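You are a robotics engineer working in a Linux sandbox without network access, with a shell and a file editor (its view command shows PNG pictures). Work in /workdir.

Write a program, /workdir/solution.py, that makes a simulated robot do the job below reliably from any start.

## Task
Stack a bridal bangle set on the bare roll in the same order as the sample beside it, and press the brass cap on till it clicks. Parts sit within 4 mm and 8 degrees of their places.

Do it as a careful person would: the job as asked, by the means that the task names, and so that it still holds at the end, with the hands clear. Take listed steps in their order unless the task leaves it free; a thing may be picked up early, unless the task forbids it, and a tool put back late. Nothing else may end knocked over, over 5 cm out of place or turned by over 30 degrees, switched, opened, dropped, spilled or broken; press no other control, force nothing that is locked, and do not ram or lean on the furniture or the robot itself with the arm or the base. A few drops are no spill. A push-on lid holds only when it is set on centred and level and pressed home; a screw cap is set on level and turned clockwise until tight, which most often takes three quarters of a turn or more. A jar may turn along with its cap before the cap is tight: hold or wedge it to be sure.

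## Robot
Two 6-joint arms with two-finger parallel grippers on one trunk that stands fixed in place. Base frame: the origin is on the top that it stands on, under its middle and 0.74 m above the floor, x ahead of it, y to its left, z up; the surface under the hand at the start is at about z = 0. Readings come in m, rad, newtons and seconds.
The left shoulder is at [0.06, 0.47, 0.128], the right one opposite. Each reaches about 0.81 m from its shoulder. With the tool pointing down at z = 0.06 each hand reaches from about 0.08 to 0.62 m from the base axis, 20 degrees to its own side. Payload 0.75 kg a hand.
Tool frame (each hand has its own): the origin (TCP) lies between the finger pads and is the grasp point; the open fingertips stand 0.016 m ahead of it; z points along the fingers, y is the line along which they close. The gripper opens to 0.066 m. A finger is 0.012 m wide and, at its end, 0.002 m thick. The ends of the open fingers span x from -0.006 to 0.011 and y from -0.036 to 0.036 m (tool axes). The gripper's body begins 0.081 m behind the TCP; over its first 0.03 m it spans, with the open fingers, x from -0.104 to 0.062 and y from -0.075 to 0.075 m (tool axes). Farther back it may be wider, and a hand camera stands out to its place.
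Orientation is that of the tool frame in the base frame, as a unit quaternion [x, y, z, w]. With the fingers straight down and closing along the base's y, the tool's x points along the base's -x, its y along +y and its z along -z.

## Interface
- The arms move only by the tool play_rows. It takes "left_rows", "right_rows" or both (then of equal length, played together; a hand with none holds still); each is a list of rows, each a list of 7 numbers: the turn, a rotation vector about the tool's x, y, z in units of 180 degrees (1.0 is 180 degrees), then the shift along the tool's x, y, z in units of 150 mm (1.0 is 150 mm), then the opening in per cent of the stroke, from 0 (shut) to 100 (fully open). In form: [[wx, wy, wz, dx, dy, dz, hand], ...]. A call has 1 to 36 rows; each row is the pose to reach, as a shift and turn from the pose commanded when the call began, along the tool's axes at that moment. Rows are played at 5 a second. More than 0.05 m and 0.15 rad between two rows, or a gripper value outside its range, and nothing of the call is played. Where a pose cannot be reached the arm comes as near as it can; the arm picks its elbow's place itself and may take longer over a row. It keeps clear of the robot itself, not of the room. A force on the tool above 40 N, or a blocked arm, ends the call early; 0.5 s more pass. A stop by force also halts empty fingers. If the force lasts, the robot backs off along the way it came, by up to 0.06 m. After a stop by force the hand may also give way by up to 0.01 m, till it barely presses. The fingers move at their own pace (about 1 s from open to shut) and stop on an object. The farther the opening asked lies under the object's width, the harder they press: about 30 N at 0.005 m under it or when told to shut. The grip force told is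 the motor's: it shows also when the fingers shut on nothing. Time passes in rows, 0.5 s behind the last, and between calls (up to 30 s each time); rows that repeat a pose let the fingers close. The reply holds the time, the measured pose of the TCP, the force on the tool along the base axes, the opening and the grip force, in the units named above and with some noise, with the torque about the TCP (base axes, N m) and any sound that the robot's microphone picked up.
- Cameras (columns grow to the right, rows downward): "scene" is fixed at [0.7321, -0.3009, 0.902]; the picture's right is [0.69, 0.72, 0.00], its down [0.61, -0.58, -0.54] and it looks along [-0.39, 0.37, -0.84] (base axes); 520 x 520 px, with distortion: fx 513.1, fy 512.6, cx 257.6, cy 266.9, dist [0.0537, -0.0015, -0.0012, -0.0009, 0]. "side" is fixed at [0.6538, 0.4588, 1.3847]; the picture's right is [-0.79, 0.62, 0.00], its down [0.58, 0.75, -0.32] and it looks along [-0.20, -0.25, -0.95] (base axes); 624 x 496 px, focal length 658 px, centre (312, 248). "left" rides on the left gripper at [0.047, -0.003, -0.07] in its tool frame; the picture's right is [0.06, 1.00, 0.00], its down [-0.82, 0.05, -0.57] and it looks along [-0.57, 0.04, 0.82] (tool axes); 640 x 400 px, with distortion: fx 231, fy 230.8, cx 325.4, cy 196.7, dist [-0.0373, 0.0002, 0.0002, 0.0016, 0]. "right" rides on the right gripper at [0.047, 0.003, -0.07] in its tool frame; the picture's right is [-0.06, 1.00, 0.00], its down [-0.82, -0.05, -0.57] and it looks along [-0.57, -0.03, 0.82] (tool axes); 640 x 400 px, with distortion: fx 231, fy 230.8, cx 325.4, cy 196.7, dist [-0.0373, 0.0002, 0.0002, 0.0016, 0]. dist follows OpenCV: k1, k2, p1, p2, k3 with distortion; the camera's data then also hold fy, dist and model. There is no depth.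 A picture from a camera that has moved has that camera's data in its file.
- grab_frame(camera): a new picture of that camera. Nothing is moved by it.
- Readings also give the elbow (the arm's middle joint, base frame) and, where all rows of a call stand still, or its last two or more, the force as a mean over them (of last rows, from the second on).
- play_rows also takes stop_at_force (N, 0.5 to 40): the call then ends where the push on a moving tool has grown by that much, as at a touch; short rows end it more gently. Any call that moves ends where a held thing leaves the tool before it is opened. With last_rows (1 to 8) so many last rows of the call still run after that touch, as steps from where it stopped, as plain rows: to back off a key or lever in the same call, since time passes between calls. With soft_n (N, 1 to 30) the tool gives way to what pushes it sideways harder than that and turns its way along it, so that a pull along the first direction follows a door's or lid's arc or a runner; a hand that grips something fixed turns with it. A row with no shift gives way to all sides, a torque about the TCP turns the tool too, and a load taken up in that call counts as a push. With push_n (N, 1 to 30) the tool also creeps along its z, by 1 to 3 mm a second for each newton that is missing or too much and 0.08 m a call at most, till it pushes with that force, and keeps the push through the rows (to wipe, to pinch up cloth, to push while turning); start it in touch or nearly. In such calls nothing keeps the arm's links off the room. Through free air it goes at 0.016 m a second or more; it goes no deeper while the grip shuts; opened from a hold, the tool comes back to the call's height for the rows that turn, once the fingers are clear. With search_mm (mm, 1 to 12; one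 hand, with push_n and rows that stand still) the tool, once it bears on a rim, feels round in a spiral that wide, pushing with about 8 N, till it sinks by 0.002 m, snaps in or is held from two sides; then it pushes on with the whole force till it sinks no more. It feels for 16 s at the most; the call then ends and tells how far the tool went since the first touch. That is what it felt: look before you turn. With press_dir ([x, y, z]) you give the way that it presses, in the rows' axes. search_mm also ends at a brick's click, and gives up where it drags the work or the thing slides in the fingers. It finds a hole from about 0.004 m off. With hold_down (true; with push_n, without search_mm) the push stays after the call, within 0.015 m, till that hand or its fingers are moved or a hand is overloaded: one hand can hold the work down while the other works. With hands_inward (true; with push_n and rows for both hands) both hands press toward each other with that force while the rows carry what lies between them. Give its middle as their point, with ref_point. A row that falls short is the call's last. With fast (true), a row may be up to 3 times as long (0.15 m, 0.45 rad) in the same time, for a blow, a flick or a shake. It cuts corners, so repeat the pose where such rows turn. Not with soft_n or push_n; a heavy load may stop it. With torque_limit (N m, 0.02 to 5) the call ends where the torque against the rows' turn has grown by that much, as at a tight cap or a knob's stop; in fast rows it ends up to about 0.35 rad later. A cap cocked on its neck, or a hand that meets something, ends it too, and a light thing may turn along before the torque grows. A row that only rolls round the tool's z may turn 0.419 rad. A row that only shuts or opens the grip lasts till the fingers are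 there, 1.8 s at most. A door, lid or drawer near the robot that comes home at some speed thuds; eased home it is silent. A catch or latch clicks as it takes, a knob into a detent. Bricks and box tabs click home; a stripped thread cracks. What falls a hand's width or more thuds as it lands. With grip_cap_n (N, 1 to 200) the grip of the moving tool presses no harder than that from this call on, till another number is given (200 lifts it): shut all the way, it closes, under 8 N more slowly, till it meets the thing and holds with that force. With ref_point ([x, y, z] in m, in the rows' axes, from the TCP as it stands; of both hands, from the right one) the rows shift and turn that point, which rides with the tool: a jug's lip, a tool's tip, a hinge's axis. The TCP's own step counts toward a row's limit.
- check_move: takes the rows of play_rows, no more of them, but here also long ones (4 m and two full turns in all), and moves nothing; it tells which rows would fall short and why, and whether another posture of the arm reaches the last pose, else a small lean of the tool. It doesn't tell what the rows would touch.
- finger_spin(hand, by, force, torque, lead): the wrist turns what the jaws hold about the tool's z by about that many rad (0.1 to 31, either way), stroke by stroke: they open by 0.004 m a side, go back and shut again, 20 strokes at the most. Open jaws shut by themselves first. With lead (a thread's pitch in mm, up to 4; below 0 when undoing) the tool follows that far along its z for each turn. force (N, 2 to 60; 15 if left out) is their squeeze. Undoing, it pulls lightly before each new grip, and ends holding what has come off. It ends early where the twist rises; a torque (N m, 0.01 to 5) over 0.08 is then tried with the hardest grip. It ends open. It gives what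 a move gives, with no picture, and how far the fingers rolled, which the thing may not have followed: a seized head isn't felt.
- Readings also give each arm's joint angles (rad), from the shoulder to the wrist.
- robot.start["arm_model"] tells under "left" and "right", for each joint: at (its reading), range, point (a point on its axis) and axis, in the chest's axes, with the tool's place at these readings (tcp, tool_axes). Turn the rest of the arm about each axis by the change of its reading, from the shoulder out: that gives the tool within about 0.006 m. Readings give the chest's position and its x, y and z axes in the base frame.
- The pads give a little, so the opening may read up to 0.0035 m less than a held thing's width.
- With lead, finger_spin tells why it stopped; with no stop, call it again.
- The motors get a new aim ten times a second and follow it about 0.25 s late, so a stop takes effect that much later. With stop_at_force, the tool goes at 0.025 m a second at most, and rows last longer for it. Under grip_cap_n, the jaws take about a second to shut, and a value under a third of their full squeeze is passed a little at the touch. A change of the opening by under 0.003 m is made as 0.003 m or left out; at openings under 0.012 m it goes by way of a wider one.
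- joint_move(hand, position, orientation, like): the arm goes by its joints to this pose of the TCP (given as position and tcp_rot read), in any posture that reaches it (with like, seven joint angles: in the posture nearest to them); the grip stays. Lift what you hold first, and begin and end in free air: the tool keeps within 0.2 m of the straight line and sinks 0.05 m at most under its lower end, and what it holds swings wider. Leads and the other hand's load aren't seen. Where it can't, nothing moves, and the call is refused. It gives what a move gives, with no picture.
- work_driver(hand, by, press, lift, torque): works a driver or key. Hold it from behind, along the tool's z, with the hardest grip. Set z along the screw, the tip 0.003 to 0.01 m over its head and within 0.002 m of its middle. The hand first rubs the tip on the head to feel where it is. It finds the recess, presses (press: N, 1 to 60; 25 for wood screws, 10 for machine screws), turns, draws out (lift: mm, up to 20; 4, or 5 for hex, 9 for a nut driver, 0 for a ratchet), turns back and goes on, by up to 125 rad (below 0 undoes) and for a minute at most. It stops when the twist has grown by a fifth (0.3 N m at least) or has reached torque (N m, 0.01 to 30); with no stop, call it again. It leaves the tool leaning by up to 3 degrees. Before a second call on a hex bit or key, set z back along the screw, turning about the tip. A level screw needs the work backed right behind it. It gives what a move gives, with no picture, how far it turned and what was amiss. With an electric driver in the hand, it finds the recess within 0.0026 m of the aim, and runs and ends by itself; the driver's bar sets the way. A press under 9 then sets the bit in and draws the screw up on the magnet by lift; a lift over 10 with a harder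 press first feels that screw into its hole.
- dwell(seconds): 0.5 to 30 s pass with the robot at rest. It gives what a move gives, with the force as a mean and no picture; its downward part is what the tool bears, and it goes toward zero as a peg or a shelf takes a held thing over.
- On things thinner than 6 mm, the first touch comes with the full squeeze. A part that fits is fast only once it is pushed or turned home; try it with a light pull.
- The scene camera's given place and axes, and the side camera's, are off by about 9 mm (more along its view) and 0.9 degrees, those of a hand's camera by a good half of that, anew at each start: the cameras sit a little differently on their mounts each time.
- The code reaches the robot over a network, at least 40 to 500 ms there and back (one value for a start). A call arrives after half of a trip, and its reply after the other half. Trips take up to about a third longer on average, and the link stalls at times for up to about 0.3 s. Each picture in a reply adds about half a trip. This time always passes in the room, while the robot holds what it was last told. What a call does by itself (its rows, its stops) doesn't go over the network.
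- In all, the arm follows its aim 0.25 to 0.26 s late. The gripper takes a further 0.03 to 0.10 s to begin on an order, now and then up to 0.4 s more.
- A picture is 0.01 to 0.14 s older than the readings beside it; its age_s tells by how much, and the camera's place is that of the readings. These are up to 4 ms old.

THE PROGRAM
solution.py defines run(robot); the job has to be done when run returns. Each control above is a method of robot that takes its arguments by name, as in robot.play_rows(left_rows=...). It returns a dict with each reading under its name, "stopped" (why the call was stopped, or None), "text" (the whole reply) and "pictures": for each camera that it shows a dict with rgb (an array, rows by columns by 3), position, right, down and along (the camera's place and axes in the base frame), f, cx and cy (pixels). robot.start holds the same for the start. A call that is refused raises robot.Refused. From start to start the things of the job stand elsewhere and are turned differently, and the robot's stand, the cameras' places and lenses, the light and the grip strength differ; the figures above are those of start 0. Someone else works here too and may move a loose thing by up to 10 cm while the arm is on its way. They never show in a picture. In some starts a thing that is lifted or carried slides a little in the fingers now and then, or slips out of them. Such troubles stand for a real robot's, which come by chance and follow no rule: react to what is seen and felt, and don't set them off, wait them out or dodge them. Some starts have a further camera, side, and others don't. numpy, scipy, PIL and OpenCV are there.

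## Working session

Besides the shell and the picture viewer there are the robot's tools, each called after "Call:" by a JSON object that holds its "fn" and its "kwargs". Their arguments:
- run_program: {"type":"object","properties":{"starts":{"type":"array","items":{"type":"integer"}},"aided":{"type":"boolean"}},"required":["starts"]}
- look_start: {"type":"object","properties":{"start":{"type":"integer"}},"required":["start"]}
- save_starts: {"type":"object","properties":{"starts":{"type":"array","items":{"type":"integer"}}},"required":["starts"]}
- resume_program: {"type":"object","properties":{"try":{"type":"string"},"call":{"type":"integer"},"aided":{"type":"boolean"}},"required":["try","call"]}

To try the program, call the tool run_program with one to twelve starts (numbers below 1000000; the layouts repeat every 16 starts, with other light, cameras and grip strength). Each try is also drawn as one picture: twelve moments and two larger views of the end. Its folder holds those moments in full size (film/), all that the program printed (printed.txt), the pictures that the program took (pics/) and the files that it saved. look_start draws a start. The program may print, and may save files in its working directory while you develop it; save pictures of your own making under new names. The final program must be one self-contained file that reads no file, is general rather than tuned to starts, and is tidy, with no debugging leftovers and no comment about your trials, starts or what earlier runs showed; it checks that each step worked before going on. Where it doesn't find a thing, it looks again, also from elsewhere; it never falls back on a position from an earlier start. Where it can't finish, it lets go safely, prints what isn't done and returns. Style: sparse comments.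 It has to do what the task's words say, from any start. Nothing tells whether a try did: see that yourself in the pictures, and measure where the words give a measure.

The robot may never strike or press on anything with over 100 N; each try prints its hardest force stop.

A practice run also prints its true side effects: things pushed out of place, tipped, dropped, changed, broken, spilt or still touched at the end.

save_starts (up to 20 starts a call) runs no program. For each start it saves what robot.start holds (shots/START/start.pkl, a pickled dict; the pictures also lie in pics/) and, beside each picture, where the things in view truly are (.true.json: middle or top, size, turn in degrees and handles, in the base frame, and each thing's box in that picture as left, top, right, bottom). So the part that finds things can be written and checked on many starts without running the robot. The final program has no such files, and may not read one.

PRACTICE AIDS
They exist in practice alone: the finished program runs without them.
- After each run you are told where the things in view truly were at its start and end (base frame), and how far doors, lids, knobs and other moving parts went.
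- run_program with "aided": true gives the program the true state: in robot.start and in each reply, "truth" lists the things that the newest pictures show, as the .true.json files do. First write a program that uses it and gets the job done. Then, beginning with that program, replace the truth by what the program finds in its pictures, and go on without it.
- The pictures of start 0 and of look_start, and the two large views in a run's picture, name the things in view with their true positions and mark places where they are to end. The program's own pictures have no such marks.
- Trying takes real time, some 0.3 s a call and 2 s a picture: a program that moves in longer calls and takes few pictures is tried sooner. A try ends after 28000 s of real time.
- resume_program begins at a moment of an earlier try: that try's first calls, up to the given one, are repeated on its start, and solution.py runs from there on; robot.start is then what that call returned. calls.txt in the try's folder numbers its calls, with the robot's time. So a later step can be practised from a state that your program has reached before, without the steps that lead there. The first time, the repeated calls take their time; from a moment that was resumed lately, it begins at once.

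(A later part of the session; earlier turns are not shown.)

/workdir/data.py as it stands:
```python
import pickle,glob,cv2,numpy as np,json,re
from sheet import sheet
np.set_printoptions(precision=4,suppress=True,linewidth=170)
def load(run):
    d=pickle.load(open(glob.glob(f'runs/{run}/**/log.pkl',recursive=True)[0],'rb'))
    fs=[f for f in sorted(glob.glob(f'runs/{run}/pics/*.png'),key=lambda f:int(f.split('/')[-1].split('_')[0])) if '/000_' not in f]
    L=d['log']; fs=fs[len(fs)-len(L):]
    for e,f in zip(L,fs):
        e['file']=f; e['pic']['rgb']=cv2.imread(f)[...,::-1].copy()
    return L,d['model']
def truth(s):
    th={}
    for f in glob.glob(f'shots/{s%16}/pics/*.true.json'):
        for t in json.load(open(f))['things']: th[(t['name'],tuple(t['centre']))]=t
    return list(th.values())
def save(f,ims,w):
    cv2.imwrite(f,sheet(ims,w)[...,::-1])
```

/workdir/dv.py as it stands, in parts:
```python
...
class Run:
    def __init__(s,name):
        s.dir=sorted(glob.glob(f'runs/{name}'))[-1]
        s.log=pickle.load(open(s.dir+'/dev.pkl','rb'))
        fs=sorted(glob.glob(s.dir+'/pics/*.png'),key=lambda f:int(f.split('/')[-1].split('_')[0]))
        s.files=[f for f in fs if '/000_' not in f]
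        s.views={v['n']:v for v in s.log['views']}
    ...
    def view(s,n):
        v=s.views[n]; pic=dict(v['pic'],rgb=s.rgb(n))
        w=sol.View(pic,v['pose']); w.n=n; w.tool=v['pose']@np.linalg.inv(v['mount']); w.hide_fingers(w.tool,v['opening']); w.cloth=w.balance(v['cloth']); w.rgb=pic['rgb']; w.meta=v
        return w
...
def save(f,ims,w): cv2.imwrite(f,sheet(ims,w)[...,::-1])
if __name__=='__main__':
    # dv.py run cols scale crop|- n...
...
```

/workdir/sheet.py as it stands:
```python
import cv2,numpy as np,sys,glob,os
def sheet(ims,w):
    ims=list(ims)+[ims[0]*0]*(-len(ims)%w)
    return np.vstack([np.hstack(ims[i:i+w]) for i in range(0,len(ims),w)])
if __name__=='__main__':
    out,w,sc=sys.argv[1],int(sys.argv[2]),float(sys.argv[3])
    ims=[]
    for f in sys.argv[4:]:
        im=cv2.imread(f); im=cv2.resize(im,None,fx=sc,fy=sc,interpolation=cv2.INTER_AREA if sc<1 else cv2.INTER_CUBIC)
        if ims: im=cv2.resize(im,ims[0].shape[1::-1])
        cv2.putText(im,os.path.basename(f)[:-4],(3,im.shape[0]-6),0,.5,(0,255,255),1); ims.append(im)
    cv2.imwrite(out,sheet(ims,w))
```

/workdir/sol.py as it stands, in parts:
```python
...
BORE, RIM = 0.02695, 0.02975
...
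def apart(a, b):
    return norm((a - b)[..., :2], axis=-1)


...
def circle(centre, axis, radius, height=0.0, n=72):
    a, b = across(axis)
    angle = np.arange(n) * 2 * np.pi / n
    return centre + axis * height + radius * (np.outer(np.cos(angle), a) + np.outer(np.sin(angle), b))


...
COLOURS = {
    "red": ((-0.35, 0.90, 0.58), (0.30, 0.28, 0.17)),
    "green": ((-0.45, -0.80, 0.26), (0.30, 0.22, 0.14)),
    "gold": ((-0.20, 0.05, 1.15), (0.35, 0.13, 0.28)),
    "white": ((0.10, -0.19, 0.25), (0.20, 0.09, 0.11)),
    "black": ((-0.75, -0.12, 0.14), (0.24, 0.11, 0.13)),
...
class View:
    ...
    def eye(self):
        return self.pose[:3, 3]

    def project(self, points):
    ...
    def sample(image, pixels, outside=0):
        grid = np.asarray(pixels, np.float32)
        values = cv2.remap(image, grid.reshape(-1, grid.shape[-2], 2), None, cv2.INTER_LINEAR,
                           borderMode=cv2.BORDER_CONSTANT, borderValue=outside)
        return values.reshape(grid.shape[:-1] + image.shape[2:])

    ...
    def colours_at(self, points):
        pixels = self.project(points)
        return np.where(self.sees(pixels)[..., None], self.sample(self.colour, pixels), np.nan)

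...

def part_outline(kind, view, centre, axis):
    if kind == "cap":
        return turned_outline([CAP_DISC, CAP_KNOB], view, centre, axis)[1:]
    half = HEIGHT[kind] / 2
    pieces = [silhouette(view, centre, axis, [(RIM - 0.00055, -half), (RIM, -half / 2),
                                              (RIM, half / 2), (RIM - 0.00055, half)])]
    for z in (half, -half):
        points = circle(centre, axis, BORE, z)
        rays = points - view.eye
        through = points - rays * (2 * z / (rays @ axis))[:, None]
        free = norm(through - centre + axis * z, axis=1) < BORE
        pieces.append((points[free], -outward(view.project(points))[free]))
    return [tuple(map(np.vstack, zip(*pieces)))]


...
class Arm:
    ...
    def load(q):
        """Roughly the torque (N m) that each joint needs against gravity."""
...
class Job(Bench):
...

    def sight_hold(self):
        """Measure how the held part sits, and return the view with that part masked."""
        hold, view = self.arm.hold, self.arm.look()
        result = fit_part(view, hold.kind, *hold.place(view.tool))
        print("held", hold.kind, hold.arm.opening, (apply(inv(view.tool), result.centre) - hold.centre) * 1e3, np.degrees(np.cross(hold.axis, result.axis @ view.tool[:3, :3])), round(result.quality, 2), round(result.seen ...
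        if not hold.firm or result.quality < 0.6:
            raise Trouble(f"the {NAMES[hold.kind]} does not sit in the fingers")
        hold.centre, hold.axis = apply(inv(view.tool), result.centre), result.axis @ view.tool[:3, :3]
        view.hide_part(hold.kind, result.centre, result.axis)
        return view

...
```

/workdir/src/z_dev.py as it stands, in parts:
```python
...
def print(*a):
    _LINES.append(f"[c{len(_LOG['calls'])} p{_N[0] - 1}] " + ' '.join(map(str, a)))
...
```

View /workdir/v/o.png

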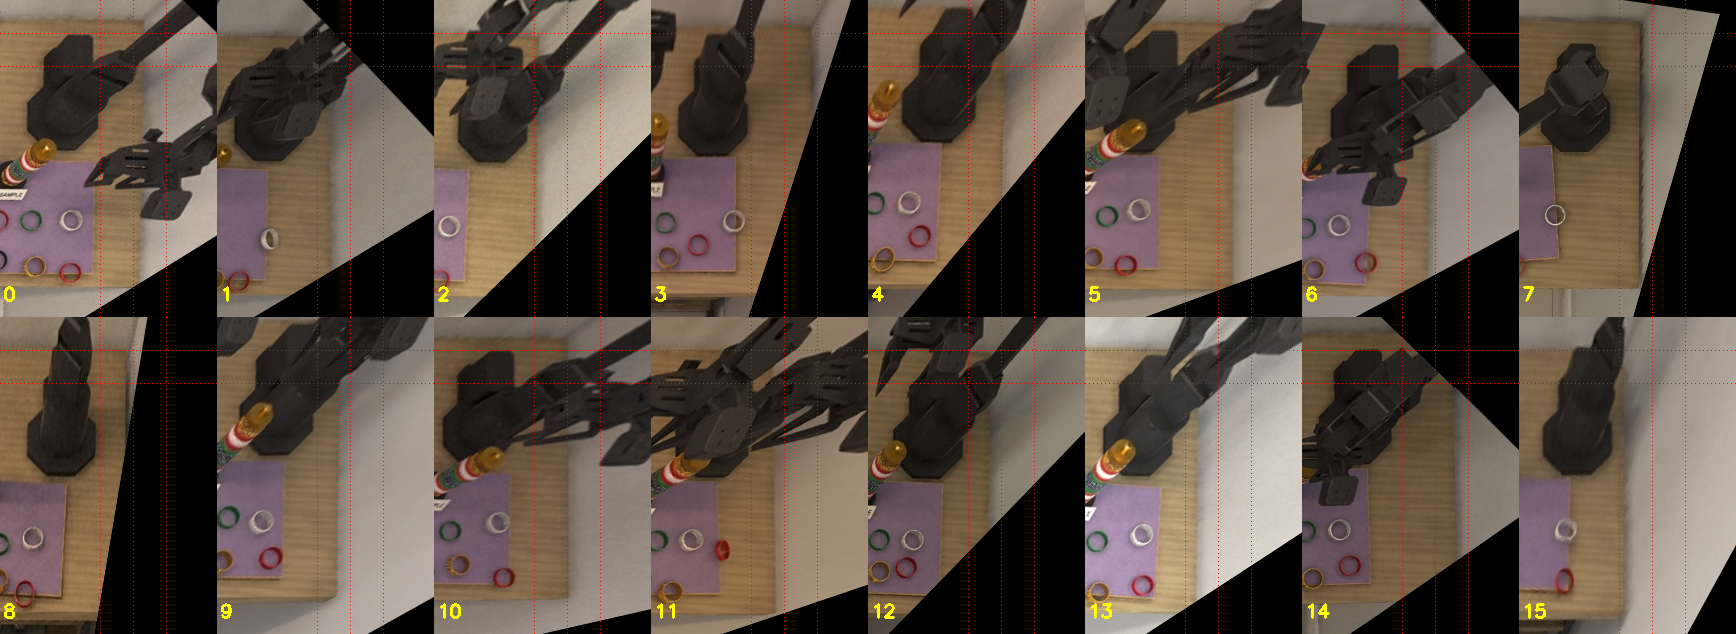

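```bash
cd /workdir && grep -h "cap" runs/010_start[056]/dev.txt | grep -v "^.c53" | cut -c1-150; cat > col.py <<'EOF'
from dv import *
from sol import *
import data,os,re
def collect(d):
    f=d+'/col.pkl'
    if os.path.exists(f): return pickle.load(open(f,'rb'))
    r=Run(d[5:]); s=int(d.split('start')[1]); out=[]
    T=[(next(k for k in('cap','gold','white','black','green','pink','blue','red') if k in t['name']),np.array(t['centre'])) for t in data.truth(s) if t['name'].endswith(('bangle','cap'))]
    last=None
    for ft in r.log['fits']:
        if ft['what'][0]!='part_outline' or ft['r'][2]<.7 or ft['r'][3]<.65 or ft['tag']=='sight_hold': continue
        if last is None or last.n!=ft['n']: last=r.view(ft['n'])
        v=last; v.pose=ft['pose']; c,a=ft['r'][:2]
        ray=c-v.eye; pl=v.eye+ray*(.013-v.eye[2])/ray[2]
        k,p=min(T,key=lambda t:apart(t[1],pl))
        if apart(p,pl)>.035: k=ft['what'][1][0] if ft['what'][1][0] in('pink','blue') else 'none'
        m=v.project(c); R=np.ptp(ft['px'],axis=0).max()*.75
        g=np.stack(np.meshgrid(*[np.linspace(-R,R,80)]*2),-1)+m
        out.append(dict(run=d[5:],n=ft['n'],kind=k,said=ft['what'][1][0],tag=ft['tag'],dist=norm(ray),cos=-ray[2]/norm(ray),q=ft['r'][2],dz=c[2]-.013,pl=pl,
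           ring=v.colours_at(np.vstack([circle(c,a,(BORE+RIM)/2,z) for z in(-.001,.002)])),around=v.colours_at(np.vstack([circle(c,a,x,-.004) for x in(.01,.045)])),thumb=v.sample(v.rgb,g)))
    pickle.dump(out,open(f,'wb')); return out
def everything(): return [x for d in sorted(glob.glob('runs/0*')) if os.path.exists(d+'/dev.pkl') for x in collect(d)]
if __name__=='__main__':
    D=everything()
    np.set_printoptions(formatter={'float':lambda x:'%5.2f'%x})
    print(Counter((x['kind'],x['said']) for x in D))
    for k in COLOURS:
        X=[x for x in D if x['kind']==k]; m=np.array([np.nanmedian(x['ring'],0) for x in X]); ar=np.array([np.nanmedian(x['around'][:,0]) for x in X])
        print('%6s'%k,len(X),'L',np.percentile(m[:,0],[0,5,50,95,100]),'rg',np.percentile(m[:,1],[0,5,50,95,100]),'yb',np.percentile(m[:,2],[0,5,50,95,100]))
        if k in('white','black'):
            for pc in(10,25,50,75): L=np.array([np.nanpercentile(x['ring'][:,0],pc) for x in X]); print('   ',pc,np.percentile(L,[0,5,50,95,100]),np.percentile(L-ar,[0,5,50,95,100]))
    ims=[]
    for x in D:
        if x['kind']!=x['said']:
            im=cv2.resize(x['thumb'],(110,110)); cv2.putText(im,x['kind'][:3]+'>'+x['said'],(1,10),0,.4,(0,255,255),1); cv2.putText(im,x['run'].replace('start','')+' %d'%x['n'],(1,106),0,.35,(0,255,255),1); ims.append(im)
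    save('v/o.png',ims[-98:],14)
EOF
python3 col.py
```

```text
[c351 p128] plan cap [0.4459 0.1877 0.0138] 0.11 left 0.24 -0.23
[c354 p129] sight cap [-0.9481  0.1134  0.5851] [0.4449 0.1879 0.0144] [ 0.1204 -0.0206  0.9925] 0.91 1.0
[c354 p129] plan cap [0.4449 0.1879 0.0144] 0.04 left 0.24 -0.43
[c356 p130] sight cap [-0.0445 -0.0374 -0.3035] [0.4449 0.1878 0.0141] [ 0.0859 -0.0411  0.9955] 0.88 1.0
[c361 p131] held cap 0.0165 [ 0.3324 -0.1152 -0.322 ] [ 0.0013 -5.9036 -0.0003] 0.92 0.72
[c363 p132] held cap 0.0165 [0.0021 0.0096 0.1057] [ 0.2526  0.0735 -0.0348] 0.88 0.73
[c365 p133] held cap 0.0165 [ 0.0901 -0.0064 -0.1031] [-0.0133 -0.2224  0.0008] 0.93 0.73
[c375 p134] Done: the bangles match the sample, and the cap clicked home.
[c306 p109] plan cap [0.5104 0.0936 0.014 ] 0.03 left 0.24 -0.7
[c309 p110] sight cap [-0.9914  0.2929 -0.4879] [0.5094 0.0939 0.0136] [ 0.1033 -0.0773  0.9916] 0.95 1.0
[c309 p110] plan cap [0.5094 0.0939 0.0136] 0.11 left 0.32 -0.7
[c311 p111] sight cap [-0.9176  0.7612 -0.6958] [0.5085 0.0946 0.0129] [0.0074 0.0018 1.    ] 0.92 1.0
[c317 p112] held cap 0.0163 [ 1.0283 -0.0916 -0.1651] [ 0.0421 -0.369  -0.014 ] 0.97 0.73
[c319 p113] held cap 0.0163 [ 0.0123 -0.0005  0.0405] [-0.0202  0.0118  0.0066] 0.96 0.74
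[c321 p114] held cap 0.0163 [ 0.0224 -0.0121  0.0094] [-0.0169 -0.0562  0.0055] 0.93 0.73
[c333 p115] Done: the bangles match the sample, and the cap clicked home.
[c325 p116] plan cap [0.4639 0.0558 0.0134] 0.01 left 0.24 -0.8
[c328 p117] sight cap [ 0.2267 -0.7762  0.1271] [0.4641 0.055  0.0136] [ 0.0925 -0.0892  0.9917] 0.94 1.0
[c328 p117] plan cap [0.4641 0.055  0.0136] 0.09 left 0.32 -0.8
[c330 p118] sight cap [-0.7786  1.1281 -1.2521] [0.4633 0.0561 0.0123] [-0.0004  0.0009  1.    ] 0.92 1.0
[c335 p119] held cap 0.0168 [-1.1841  0.0064 -0.6198] [-0.0172 -0.2738  0.0057] 0.95 0.73
[c337 p120] held cap 0.0168 [-0.004  -0.0041  0.0517] [ 0.0603 -0.0591 -0.0196] 0.95 0.73
[c339 p121] held cap 0.0168 [ 0.0266 -0.0036 -0.0364] [-0.1258 -0.0816  0.0408] 0.93 0.73
[c352 p122] Done: the bangles match the sample, and the cap clicked home.
Counter({('red', 'red'): 442, ('green', 'green'): 201, ('pink', 'pink'): 176, ('gold', 'gold'): 169, ('white', 'white'): 165, ('black', 'black'): 154, ('cap', 'cap'): 140, ('blue', 'blue'): 119, ('none', 'cap'): 38, ('white', 'black'): 15, ('none', 'black'): 8, ('none', 'gold'): 8, ('none', 'white'): 7, ('none', 'red'): 7, ('none', 'green'): 6, ('gold', 'white'): 4, ('cap', 'white'): 2, ('green', 'gold'): 2, ('red', 'white'): 2, ('cap', 'gold'): 2, ('gold', 'black'): 1, ('green', 'red'): 1})
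   red 444 L [-0.96 -0.69 -0.42 -0.23  0.15] rg [-0.18  0.59  0.94  1.26  1.46] yb [ 0.25  0.42  0.60  0.87  1.11]
 green 204 L [-0.82 -0.68 -0.47 -0.29 -0.14] rg [-1.14 -1.07 -0.80 -0.49  1.01] yb [ 0.19  0.22  0.27  0.31  1.55]
  gold 174 L [-0.59 -0.48 -0.24  0.13  0.22] rg [-0.23 -0.15  0.10  0.22  0.28] yb [ 0.14  0.38  1.04  1.32  1.38]
 white 180 L [-0.39 -0.28  0.17  0.35  0.43] rg [-0.26 -0.22 -0.17 -0.08 -0.07] yb [ 0.09  0.11  0.20  0.29  0.34]
    10 [-0.60 -0.52 -0.14  0.29  0.39] [-0.66 -0.59 -0.06  0.29  0.40]
    25 [-0.50 -0.43  0.04  0.33  0.41] [-0.56 -0.50  0.10  0.32  0.45]
    50 [-0.39 -0.28  0.17  0.35  0.43] [-0.44 -0.35  0.21  0.40  0.57]
    75 [-0.16 -0.03  0.28  0.40  0.46] [-0.21 -0.10  0.31  0.48  0.65]
 black 154 L [-0.99 -0.94 -0.74 -0.59 -0.50] rg [-0.14 -0.11 -0.06 -0.01  0.01] yb [ 0.03  0.06  0.13  0.39  0.48]
    10 [-1.66 -1.48 -1.21 -0.78 -0.72] [-1.60 -1.44 -1.14 -0.76 -0.71]
    25 [-1.43 -1.29 -1.02 -0.71 -0.62] [-1.37 -1.29 -0.94 -0.67 -0.62]
    50 [-0.99 -0.94 -0.74 -0.59 -0.50] [-0.99 -0.87 -0.68 -0.56 -0.48]
    75 [-0.82 -0.74 -0.55 -0.44 -0.40] [-0.70 -0.62 -0.50 -0.41 -0.30]
  pink 176 L [-0.56 -0.48 -0.10  0.07  0.18] rg [ 0.19  0.25  0.44  0.60  0.72] yb [ 0.07  0.08  0.12  0.15  0.17]
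  blue 119 L [-1.03 -0.82 -0.39 -0.18 -0.10] rg [-0.38 -0.36 -0.27 -0.12 -0.09] yb [-1.04 -0.98 -0.76 -0.51 -0.40]
```

View /workdir/v/o.png

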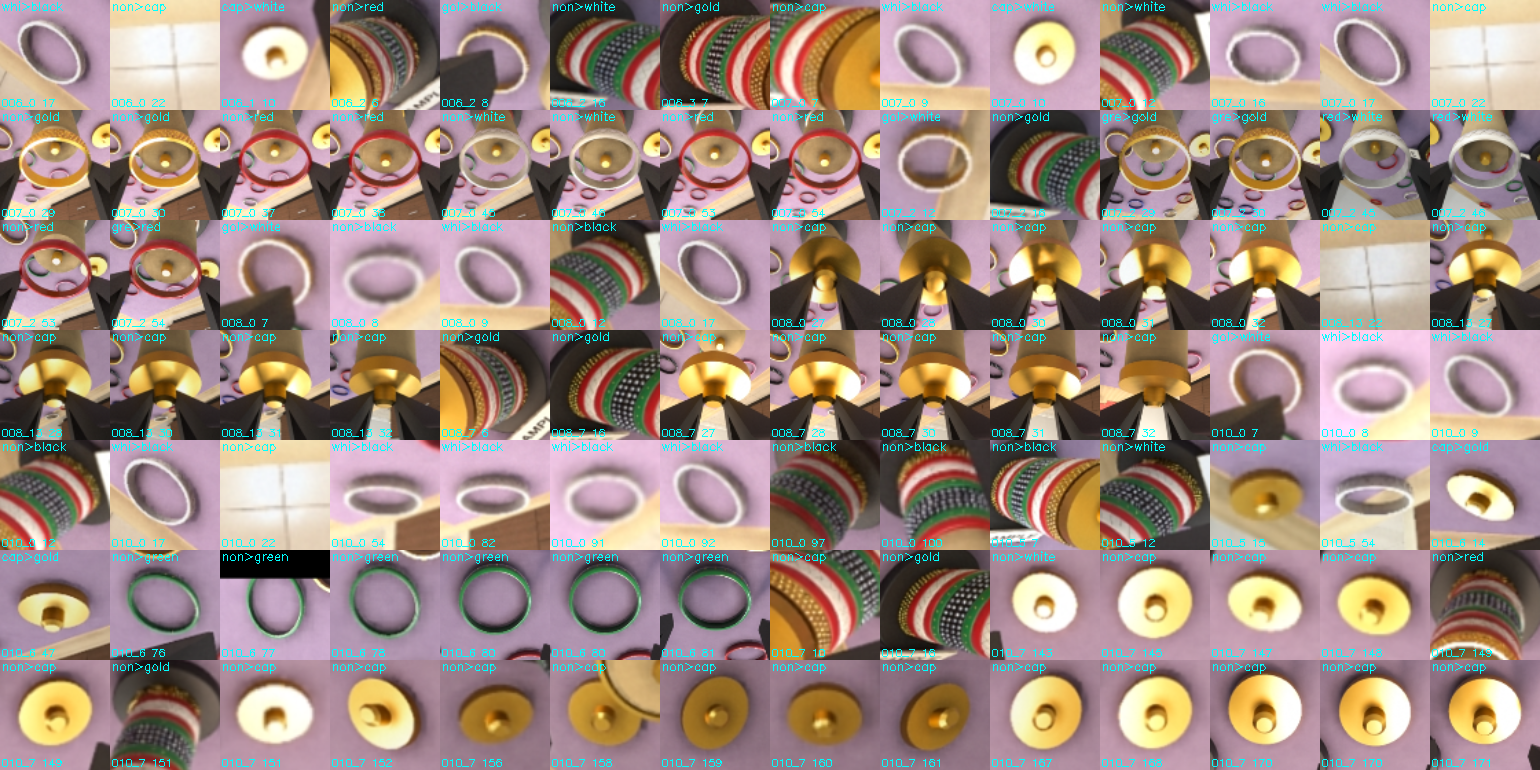

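```bash
cd /workdir && cat mk.sh && wc -l src/* && cat src/a_geom.py src/b_vision.py
```

```text
#!/bin/bash
cd /workdir
case $1 in
 exp) cat src/[a-e]_*.py src/x_exp.py src/z_dev.py > solution.py;;
 dev) cat src/[a-f]_*.py src/z_dev.py > solution.py;;
 final) cat src/[a-f]_*.py | grep -v '# DEV$' > solution.py;;
esac
cat src/[a-f]_*.py > sol.py; python3 -c "import solution"
  103 src/a_geom.py
  415 src/b_vision.py
  257 src/c_arm.py
  243 src/d_job.py
  272 src/e_work.py
   16 src/f_run.py
   20 src/x_exp.py
   58 src/z_dev.py
 1384 total
"""Stack bangles on the bare roll in the sample's order and press the brass cap on.

Everything is found with the hand cameras. Each camera is located against its own
fingers, and the arms' errors are solved from repeated sightings of the loose parts.
"""
from collections import Counter, namedtuple
from functools import partial
from itertools import product

import cv2
import numpy as np
from numpy.linalg import inv, norm
from scipy import ndimage
from scipy.optimize import least_squares
from scipy.spatial.transform import Rotation as Rot

UP = np.array([0.0, 0.0, 1.0])

# Sizes of the parts, in metres.
BOARD_TOP = 0.009
FOOT_TOP, FOOT_RADIUS = 0.023, 0.048
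ROLL_TOP, ROLL_RADIUS = 0.1375, 0.026
PEG = 0.0085
BORE, RIM = 0.02695, 0.02975
CAP_RADIUS, KNOB_RADIUS, KNOB = 0.0284, 0.0085, 0.011
HEIGHT = {"gold": 0.012, "white": 0.010, "black": 0.010, "red": 0.008, "green": 0.008,
          "pink": 0.008, "blue": 0.008, "cap": 0.009}
NAMES = {kind: "brass cap" if kind == "cap" else kind + " bangle" for kind in HEIGHT}

# (radius, height) profiles: foot, column and peg from the roll's top; the cap from its disc's middle.
FOOT = [(FOOT_RADIUS, BOARD_TOP - ROLL_TOP), (FOOT_RADIUS, FOOT_TOP - ROLL_TOP - 0.0015),
        (FOOT_RADIUS - 0.0015, FOOT_TOP - ROLL_TOP)]
ROLL_HEAD = [(ROLL_RADIUS, -0.006), (0.0217, 0.0)]
ROLL_PEG = [(0.0048, 0.0), (0.0048, PEG - 0.0018), (0.0033, PEG - 0.0003)]
CAP_DISC = [(CAP_RADIUS, -0.0045), (CAP_RADIUS, 0.0045)]
CAP_KNOB = [(KNOB_RADIUS, 0.0045), (KNOB_RADIUS, 0.0045 + KNOB), (0.005, 0.0185)]


class Trouble(Exception):
    """A step did not work out."""


def unit(v):
    return v / norm(v, axis=-1, keepdims=True)


def frame(rotation, position):
    rotation = np.asarray(rotation)
    pose = np.zeros(rotation.shape[:-2] + (4, 4))
    pose[..., :3, :3], pose[..., :3, 3], pose[..., 3, 3] = rotation, position, 1
    return pose


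def twist(shift_and_turn):
    return frame(Rot.from_rotvec(shift_and_turn[3:]).as_matrix(), shift_and_turn[:3])


def shifted(pose, shift):
    return frame(pose[:3, :3], pose[:3, 3] + shift)


def apply(pose, points):
    return points @ pose[:3, :3].T + pose[:3, 3]


def turn_between(a, b):
    return Rot.from_matrix(a[:3, :3].T @ b[:3, :3]).as_rotvec()


def swing(a, b):
    """The shortest rotation that takes unit vector a to unit vector b."""
    axis = np.cross(a, b)
    return Rot.from_rotvec(axis * np.arctan2(norm(axis), a @ b) / max(norm(axis), 1e-12)).as_matrix()


def heading(angle):
    return np.stack([np.cos(angle), np.sin(angle), np.zeros_like(angle)], -1)


def bearing(v):
    return np.arctan2(v[..., 1], v[..., 0])


def apart(a, b):
    return norm((a - b)[..., :2], axis=-1)


def across(axis):
    a = unit(np.cross([0.0, 1.0, 0.0] if abs(axis[1]) < 0.9 else UP, axis))
    return a, np.cross(axis, a)


def circle(centre, axis, radius, height=0.0, n=72):
    a, b = across(axis)
    angle = np.arange(n) * 2 * np.pi / n
    return centre + axis * height + radius * (np.outer(np.cos(angle), a) + np.outer(np.sin(angle), b))


def pointing(yaw, lean):
    """Tool axes with the fingers down, their tips leaning by `lean` toward `yaw`."""
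    return Rot.from_euler("ZY", [yaw, np.pi - lean]).as_matrix()


# ---------------------------------------------------------------- vision

# Brightness, red-green and yellow-blue.
OPPONENT = np.array([[1 / 3, 1 / 3, 1 / 3], [1.6, -1.6, 0], [0.8, 0.8, -1.6]], np.float32).T

# Log colours relative to the board's cloth, as mean and spread: from above, and from the side.
COLOURS = {
    "red": ((-0.35, 0.90, 0.58), (0.30, 0.28, 0.17)),
    "green": ((-0.45, -0.80, 0.26), (0.30, 0.22, 0.14)),
    "gold": ((-0.20, 0.05, 1.15), (0.35, 0.13, 0.28)),
    "white": ((0.10, -0.19, 0.25), (0.20, 0.09, 0.11)),
    "black": ((-0.75, -0.12, 0.14), (0.24, 0.11, 0.13)),
    "pink": ((-0.05, 0.45, 0.13), (0.25, 0.15, 0.09)),
    "blue": ((-0.30, -0.22, -0.60), (0.30, 0.12, 0.22)),
}
WALLS = {
    "red": ((-0.85, 1.30, 1.00), (0.28, 0.28, 0.22)),
    "green": ((-0.85, -0.90, 0.52), (0.25, 0.24, 0.17)),
    "gold": ((-0.70, 0.17, 1.45), (0.42, 0.13, 0.30)),
    "white": ((-0.10, -0.11, 0.32), (0.22, 0.08, 0.12)),
    "black": ((-0.82, -0.16, 0.17), (0.27, 0.09, 0.14)),
    "pink": ((-0.45, 0.70, 0.28), (0.25, 0.18, 0.13)),
    "blue": ((-0.75, -0.28, -0.80), (0.28, 0.16, 0.28)),
}
BEIGE = ((-0.35, 0.02, 0.70), (0.35, 0.10, 0.13))

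# The three edges that outline a fingertip, in tool axes, y counted from the pad.
FINGER_EDGES = np.array([[(0.0152, 0.01295, -0.0100), (0.0098, 0.00227, 0.0157)],
                         [(0.0098, 0.0, 0.0157), (0.0001, 0.0, 0.0157)],
                         [(0.0001, 0.0, 0.0157), (-0.0127, 0.00356, -0.0200)]])

Fit = namedtuple("Fit", "centre axis quality seen")


def colour_cost(colour, model):
    mean, spread = model
    return (((colour - np.array(mean)) / spread) ** 2).sum(-1)


def camera_pose(picture):
    axes = np.array([picture["right"], picture["down"], picture["along"]], float).T
    return frame(Rot.from_matrix(axes).as_matrix(), picture["position"])


def finger_edges(opening, sign):
    return (FINGER_EDGES + [0, opening / 2, 0]) * [1, sign, 1]


class View:
    """A picture with its camera's pose and a mask of what is hidden in it."""

    def __init__(self, picture, pose):
        rgb = np.asarray(picture["rgb"], np.float32)
        self.pose = pose
        self.focal = np.array([picture["f"], picture.get("fy", picture["f"])])
        self.middle = np.array([picture["cx"], picture["cy"]]) - 0.5
        self.distortion = np.array(picture.get("dist", np.zeros(5)), float)
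        self.linear = cv2.GaussianBlur(rgb @ OPPONENT / 130, (0, 0), 0.6)
        self.colour = cv2.GaussianBlur(np.log(rgb + 20) @ OPPONENT, (0, 0), 0.6)
        self.hidden = np.zeros(rgb.shape[:2], np.uint8)

    @property
    def eye(self):
        return self.pose[:3, 3]

    def project(self, points):
        local = (points - self.eye) @ self.pose[:3, :3]
        flat = local[..., :2] / np.maximum(local[..., 2:], 1e-3)
        flat /= np.maximum(norm(flat, axis=-1, keepdims=True) / 2.6, 1)
        x, y = flat[..., 0], flat[..., 1]
        k1, k2, p1, p2, k3 = self.distortion
        r2 = x * x + y * y
        gain = 1 + r2 * (k1 + r2 * (k2 + r2 * k3))
        return np.stack([x * gain + 2 * p1 * x * y + p2 * (r2 + 2 * x * x),
                         y * gain + p1 * (r2 + 2 * y * y) + 2 * p2 * x * y], -1) * self.focal + self.middle

    @staticmethod
    def sample(image, pixels, outside=0):
        grid = np.asarray(pixels, np.float32)
        values = cv2.remap(image, grid.reshape(-1, grid.shape[-2], 2), None, cv2.INTER_LINEAR,
                           borderMode=cv2.BORDER_CONSTANT, borderValue=outside)
        return values.reshape(grid.shape[:-1] + image.shape[2:])

    def sees(self, pixels):
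        return self.sample(self.hidden, pixels, 255) == 0

    def colours_at(self, points):
        pixels = self.project(points)
        return np.where(self.sees(pixels)[..., None], self.sample(self.colour, pixels), np.nan)

    def hide(self, points):
        cv2.fillConvexPoly(self.hidden, cv2.convexHull(np.round(self.project(points)).astype(np.int32)), 255)

    def hide_part(self, kind, centre, axis):
        half = HEIGHT[kind] / 2 + 0.001
        rims = np.stack([circle(centre, axis, r, z, 36) for r in (0 if kind == "cap" else BORE - 0.001, RIM + 0.001)
                         for z in (-half, half)], 1)
        for sector in np.concatenate([rims, np.roll(rims, 1, 0)], 1):
            self.hide(sector)

    def hide_fingers(self, tool, opening):
        rows, columns = self.hidden.shape
        for sign, border in ((-1, -200), (1, columns + 200)):
            edge = self.project(apply(tool, finger_edges(opening, sign).reshape(-1, 3)))
            root = edge[-1] + (edge[-1] - edge[-2]) * 4
            shape = np.round([(border, edge[0, 1] - 15), *edge, root, (border, rows)]).astype(np.int32)
            cv2.fillPoly(self.hidden, [shape], 255)
            cv2.polylines(self.hidden, [shape], True, 255, 5)

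    def balance(self, cloth=None):
        """Make the colours relative to the board's cloth, and return the cloth's own."""
        pixels = self.colour[::3, ::3][self.hidden[::3, ::3] == 0]
        pixels = pixels[pixels[:, 0] > np.median(pixels[:, 0]) - 0.5]
        if cloth is None:
            purple = pixels[np.argsort(pixels[:, 1] - pixels[:, 2])]
            cloth = np.median(purple[int(0.8 * len(purple)):int(0.9 * len(purple))], 0)
        for _ in range(3):
            near = norm(pixels[:, 1:] - cloth[1:], axis=1) < 0.1
            if near.mean() > 0.05:
                cloth = np.median(pixels[near], 0)
        self.colour -= cloth
        return cloth


def outward(pixels):
    along = np.roll(pixels, -1, 0) - np.roll(pixels, 1, 0) + 1e-9
    normals = unit(np.stack([along[:, 1], -along[:, 0]], 1))
    return normals * np.sign(((pixels - pixels.mean(0)) * normals).sum())


def silhouette(view, centre, axis, profile):
    """Points along the outline of a convex turned body, and their normals in the picture."""
    points = np.vstack([circle(centre, axis, r, z) for r, z in profile])
    pixels = view.project(points)
    loop = cv2.convexHull(pixels.astype(np.float32), returnPoints=False).ravel()
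    loop = np.r_[loop, loop[0]]
    run = np.r_[0, np.cumsum(norm(np.diff(pixels[loop], axis=0), axis=1))]
    even = np.linspace(0, run[-1], int(np.clip(run[-1] / 2, 12, 120)), endpoint=False)
    points = np.stack([np.interp(even, run, points[loop, k]) for k in range(3)], 1)
    return points, outward(view.project(points))


def turned_outline(profiles, view, centre, axis):
    """The visible outlines of bodies that stand on one another."""
    curves, covered = [], np.zeros_like(view.hidden)
    for profile in profiles[::-1]:
        points, normals = silhouette(view, centre, axis, profile)
        pixels = view.project(points)
        free = view.sample(covered, pixels) == 0
        curves.append((points[free], normals[free]))
        shape = [np.round(pixels).astype(np.int32)]
        cv2.fillPoly(covered, shape, 255)
        cv2.polylines(covered, shape, True, 255, 3)
    return curves


def part_outline(kind, view, centre, axis):
    if kind == "cap":
        return turned_outline([CAP_DISC, CAP_KNOB], view, centre, axis)[1:]
    half = HEIGHT[kind] / 2
    pieces = [silhouette(view, centre, axis, [(RIM - 0.00055, -half), (RIM, -half / 2),
                                              (RIM, half / 2), (RIM - 0.00055, half)])]
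    for z in (half, -half):
        points = circle(centre, axis, BORE, z)
        rays = points - view.eye
        through = points - rays * (2 * z / (rays @ axis))[:, None]
        free = norm(through - centre + axis * z, axis=1) < BORE
        pieces.append((points[free], -outward(view.project(points))[free]))
    return [tuple(map(np.vstack, zip(*pieces)))]


def stand_outline(stack_top, capped=False):
    floor, top = FOOT_TOP - ROLL_TOP, stack_top - ROLL_TOP
    profiles = [FOOT]
    if capped:
        return partial(turned_outline, [FOOT, [(RIM, floor), (RIM, 0), (CAP_RADIUS, HEIGHT["cap"])]])
    if top > floor + 0.001:
        profiles.append([(RIM, floor), (RIM, top)])
    head = [(ROLL_RADIUS, top)] + ROLL_HEAD if top < ROLL_HEAD[0][1] else [(0.0235, -0.0025), ROLL_HEAD[1]]
    return partial(turned_outline, profiles + [head, ROLL_PEG])


def find_edges(view, points, normals, reach):
    """For each visible outline point, the offset to the likeliest edge, and a weight."""
    pixels = view.project(points)
    inner = pixels - normals * (0.0016 * view.focal[0] / norm(points - view.eye, axis=1))[:, None]
    seen = view.sees(pixels + 3 * normals) & view.sees(inner) if len(points) else np.zeros(0, bool)
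    if seen.sum() < 5:
        return points[:0], normals[:0], np.zeros(0), np.zeros(0)
    points, pixels, normals, inner = points[seen], pixels[seen], normals[seen], inner[seen]
    steps = np.arange(-np.ceil(reach) - 2, np.ceil(reach) + 2.1, 0.5)
    lines = pixels[:, None] + normals[:, None] * steps[:, None]
    colours = view.sample(view.colour, lines).reshape(-1, 3)

    def likeness(where):
        known = view.sample(view.colour, where)
        distance = (colours ** 2).sum(1)[:, None] + (known ** 2).sum(1) - 2 * colours @ known.T
        return (1 / (1 + distance / 0.01) ** 2).mean(1).reshape(lines.shape[:2])

    inside = likeness(inner)
    inside /= inside + likeness(np.vstack([pixels + normals * (reach / 2 + 1), pixels + normals * (reach + 2)]))
    linear = view.sample(view.linear, lines)
    slope, score = np.zeros((2, *inside.shape))
    slope[:, 1:-1] = norm(linear[:, 2:] - linear[:, :-2], axis=-1)
    score[:, 3:-3] = np.sqrt(slope[:, 3:-3]) * np.maximum(inside[:, :-6] - inside[:, 6:] + 0.1, 0)
    score[:, 1:-1] *= (slope[:, 1:-1] >= slope[:, 2:]) & (slope[:, 1:-1] >= slope[:, :-2])
    score *= np.exp(-0.5 * (steps / reach) ** 2) * (slope > 0.02) * view.sees(lines)
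    i, k = np.arange(len(points)), np.clip(score.argmax(1), 1, len(steps) - 2)
    found = score[i, k] > 0.02
    curvature = np.minimum(slope[i, k - 1] - 2 * slope[i, k] + slope[i, k + 1], -1e-6)
    offsets = steps[k] + found * 0.25 * (slope[i, k - 1] - slope[i, k + 1]) / curvature
    return points, normals, offsets, found * np.minimum(score[i, k] / 0.15, 1)


def edge_step(view, curves, pivot, turns, spread, prior, reach):
    """The shift and turn that lay the curves on the picture's edges, and which points agree."""
    points, normals, offsets, weights = map(np.concatenate, zip(*[find_edges(view, *c, reach) for c in curves]))
    if len(points) < 20:
        return np.zeros(len(prior)), np.zeros(1, bool)
    pixels = view.project(points)
    moves = [*np.eye(3), *[np.cross(axis, points - pivot) for axis in turns]]
    slopes = np.stack([((view.project(points + m * 1e-5) - pixels) * normals).sum(1) / 1e-5 for m in moves], 1)
    step, firmness = np.zeros(len(prior)), 1 / np.square(spread)
    for tolerance in (2 * reach, reach, max(reach / 2, 1.2), max(reach / 4, 1.2), max(reach / 4, 1.2)):
        w = weights / (1 + ((offsets - slopes @ step) / tolerance) ** 2) ** 2
        step = np.linalg.solve(slopes.T @ (slopes * w[:, None]) + np.diag(firmness),
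                               slopes.T @ (w * offsets) + firmness * prior)
    return step, (weights > 0) & (abs(offsets - slopes @ step) < 1.1)


def fit(view, outline, centre, axis=UP, reach=5.0, tilt=0.1, rise=0.02):
    """Fit a turned body's outline; `tilt` and `rise` say how freely it may tip and change height."""
    centre0, axis0 = centre, axis
    for span in (reach, reach * 0.7, max(reach * 0.4, 2.5), 2.0):
        a, b = across(axis)
        back = np.cross(axis, axis0)
        curves = outline(view, centre, axis)
        step, agree = edge_step(view, curves, centre, (a, b), (0.02, 0.02, rise, tilt, tilt),
                                np.r_[centre0 - centre, back @ a, back @ b], span)
        centre, axis = centre + step[:3], Rot.from_rotvec(a * step[3] + b * step[4]).apply(axis)
    return Fit(centre, axis, agree.mean(), len(agree) / max(sum(len(c[0]) for c in curves), 1))


def best_fit(view, outline, guesses, **freedom):
    """Fit from one guess (centre, axis) after another, until one agrees well."""
    results = []
    for centre, axis in guesses:
        results.append(fit(view, outline, centre, axis, reach=8.0, **freedom))
        if results[-1].quality > 0.9:
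            break
    return max(results, key=lambda result: result.quality)


def fit_part(view, kind, centre, axis):
    ways = circle(0, axis, 1, n=4)
    guesses = [(centre, axis)] + [(centre + 0.004 * way, axis) for way in ways]
    guesses += [(centre, unit(axis + tilt * way)) for tilt in (0.15, 0.32) for way in ways]
    return best_fit(view, partial(part_outline, kind), guesses)


def fit_stand(view, outline, top):
    guesses = [(top, UP)] + [(place, UP) for place in circle(top, UP, 0.005, n=4)]
    return best_fit(view, outline, guesses, tilt=0.0005, rise=0.0005)


def locate_camera(shots, mount):
    """The camera's true pose on the tool, from pictures of the fingers at known openings."""
    along = np.linspace(0.15, 0.85, 12)[:, None]
    found = []
    for picture, opening in shots:
        view = View(picture, mount)
        edges = np.array([[a + (b - a) * along for a, b in finger_edges(opening, s)] for s in (-1, 1)])

        def normals():
            d = unit(np.gradient(view.project(edges), axis=2))
            return (np.stack([d[..., 1], -d[..., 0]], -1) * np.array([1, -1])[:, None, None, None]).reshape(-1, 2)

        points = edges.reshape(-1, 3)
        sideways, deep = np.arange(-0.012, 0.0121, 0.001), np.arange(-0.024, 0.0241, 0.002)
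        shifts = np.array(list(product(sideways, sideways, deep))) @ mount[:3, :3].T
        pixels = view.project(points - shifts[:, None])
        light, dark = (view.sample(view.colour[..., 0].copy(), pixels + s * normals()) for s in (3, -3))
        view.pose = shifted(mount, shifts[np.clip(light - dark, -0.2, 0.6).mean(1).argmax()])
        for reach in (5, 3, 2, 2):
            step, agree = edge_step(view, [(points, normals())], np.zeros(3), np.eye(3),
                                    [0.01] * 3 + [0.004] * 3, np.zeros(6), reach)
            view.pose = inv(twist(step)) @ view.pose
        if agree.mean() > 0.8:
            found.append(view.pose)
    if not found:
        return None
    mean = np.mean(found, 0)
    return frame(Rot.from_matrix(mean[:3, :3]).as_matrix(), mean[:3, 3])


class TopView:
    """A view laid flat on a level plane."""

    def __init__(self, view, middle, half, height, step):
        ticks = np.arange(-half, half, step)
        self.grid = np.stack([*np.meshgrid(middle[0] + ticks, middle[1] + ticks, indexing="ij"),
                              np.full((len(ticks),) * 2, height)], -1)
        self.step, self.pad = step, int(0.07 / step)
        colours = view.colours_at(self.grid).transpose(2, 0, 1)
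        self.colours = np.pad(colours, ((0, 0), (self.pad,) * 2, (self.pad,) * 2), constant_values=np.nan)

    def around(self, radius, angle):
        i, j = self.pad + np.round(radius * heading(angle)[:2] / self.step).astype(int)
        return self.colours[:, i:i + len(self.grid), j:j + len(self.grid)]

    def peaks(self, score, least):
        score = ndimage.gaussian_filter(score, 0.7)
        tops = (score == ndimage.maximum_filter(score, int(0.04 / self.step))) & (score > least)
        return self.grid[tops][np.argsort(-score[tops])]


def bangle_kind(view, centre, axis):
    colours = view.colours_at(np.vstack([circle(centre, axis, (BORE + RIM) / 2, z) for z in (-0.001, 0.002)]))
    colours = colours[~np.isnan(colours[:, 0])]
    if len(colours) < 30:
        return None
    colour = np.median(colours, 0)
    # Polished gold may glare white on most of its top.
    if colour[0] > -0.3 and abs(colour[1] + 0.05) < 0.25 and np.mean(colours[:, 2] > 0.72) > 0.15:
        return "gold"
    kind = min(COLOURS, key=lambda k: colour_cost(colour, COLOURS[k]))
    return kind if colour_cost(colour, COLOURS[kind]) < 16 else None


def brassy(colour):
    bright, red, yellow = colour
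    return (abs(red + 0.05) < 0.4) & ((yellow > 0.85) | ((bright > 0.25) & (yellow > 0.05)))


def find_parts(view, scales=(1.0,)):
    """The loose bangles and the cap in a view, as (kind, fit)."""
    height = view.eye[2] - BOARD_TOP
    top = TopView(view, view.eye, min(0.1 + 1.1 * height, 0.3), BOARD_TOP + 0.005, 0.0015)
    angles = np.arange(24) * np.pi / 12
    guesses = []
    for scale in scales:
        ridge = disc = 0
        for angle in angles:
            inner, wall, outer = (top.around(r * scale, angle) for r in (0.018, 0.028, 0.038))
            contrast = ((wall - inner) * (wall - outer)).sum(0)
            ridge += np.nan_to_num(np.sqrt(np.clip(contrast / 0.04, 0, 1)), nan=0.35) / len(angles)
            disc += np.nan_to_num(brassy(inner) * np.minimum(norm(inner - outer, axis=0) / 0.35, 1), nan=0.35) / len(angles)
        for is_cap, score in ((False, ridge), (True, disc)):
            guesses += [(is_cap, view.eye + (p - view.eye) / scale) for p in top.peaks(score, 0.62)[:14]]
    found = []
    for is_cap, guess in guesses:
        if any(norm(np.cross(guess - view.eye, unit(f.centre - view.eye))) < 0.02 for _, f in found):
            continue
        kind = "cap" if is_cap else bangle_kind(view, guess, UP) or "white"
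        reach = max(4.0, 0.005 * view.focal[0] / norm(guess - view.eye))
        result = fit(view, partial(part_outline, kind), guess, reach=reach)
        if is_cap:
            face = view.colours_at(circle(result.centre, result.axis, 0.018, 0.004))
            kind = kind if brassy(face.T).mean() > 0.6 else None
        else:
            kind = bangle_kind(view, result.centre, result.axis)
        if kind and result.quality > 0.4:
            result = fit(view, partial(part_outline, kind), result.centre, result.axis, reach=3.0)
            if result.quality > 0.7 and result.seen > 0.7 and abs(result.centre[2] - guess[2]) < 0.008 + 0.08 * height:
                found.append((kind, result))
    return found


def find_stands(views, middle, half):
    """Places of the dark round feet that carry a column, the clearest first."""
    votes = count = 0
    for view in views:
        top = TopView(view, middle, half, (BOARD_TOP + FOOT_TOP) / 2, 0.003)
        toward = view.eye - top.grid
        near = apart(view.eye, top.grid) < 1.2 * view.eye[2]
        for angle in np.arange(24) * np.pi / 12:
            foot, around = top.around(0.040, angle), top.around(0.060, angle)
            usable = near & (np.cos(bearing(toward) - angle) > -0.2) & ~np.isnan(foot[0] + around[0])
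            grey = (foot[0] < -0.1) & (np.hypot(foot[1] + 0.19, foot[2] - 0.2) < 0.2)
            votes += usable & grey & (norm(around - foot, axis=0) > 0.25) & (np.hypot(around[1], around[2]) < 0.14)
            count += usable
    places = top.peaks(votes / (count + 4.0), 0.4)
    return [np.r_[p[:2], ROLL_TOP] for i, p in enumerate(places) if all(apart(p, q) > 0.08 for q in places[:i])]


def wall_colours(view, top, axis):
    """The colours up a stand's near side, one for each millimetre above its foot."""
    heights = np.arange(FOOT_TOP, ROLL_TOP, 0.001) + 0.0005 - ROLL_TOP
    fan = RIM * heading(bearing(view.eye - top) + np.linspace(-0.5, 0.5, 25))
    colours = view.colours_at(top + heights[:, None, None] * axis + fan)
    return np.ma.median(np.ma.masked_invalid(colours), axis=1).filled(np.nan)


def read_stack(colours, capped):
    """The likeliest run of bangles for a wall's colours, from the foot up, and its misfit."""
    size = len(colours)

    def running(model):
        return np.r_[0, np.cumsum(np.nan_to_num(np.minimum(colour_cost(colours, model), 14), nan=7))]

    costs = {kind: running(model) for kind, model in WALLS.items()}
    bare = np.arange(size + 1) * 6.0 if capped else running(BEIGE)
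    best = {z: (6.0 * abs(z), []) for z in range(-3, 4)}
    for z in range(-3, size):
        if z not in best:
            continue
        for kind, slack in product(WALLS, (-1, 0, 1)):
            end = z + round(HEIGHT[kind] * 1000) + slack
            cost = best[z][0] + costs[kind][min(end, size)] - costs[kind][max(z, 0)] + 10 * abs(slack) + 4
            if end <= size + 2 and cost < best.get(end, (np.inf,))[0]:
                best[end] = cost, best[z][1] + [kind]
    cost, order = min((cost + bare[-1] - bare[np.clip(z, 0, size)], order) for z, (cost, order) in best.items())
    return order, cost / size
```

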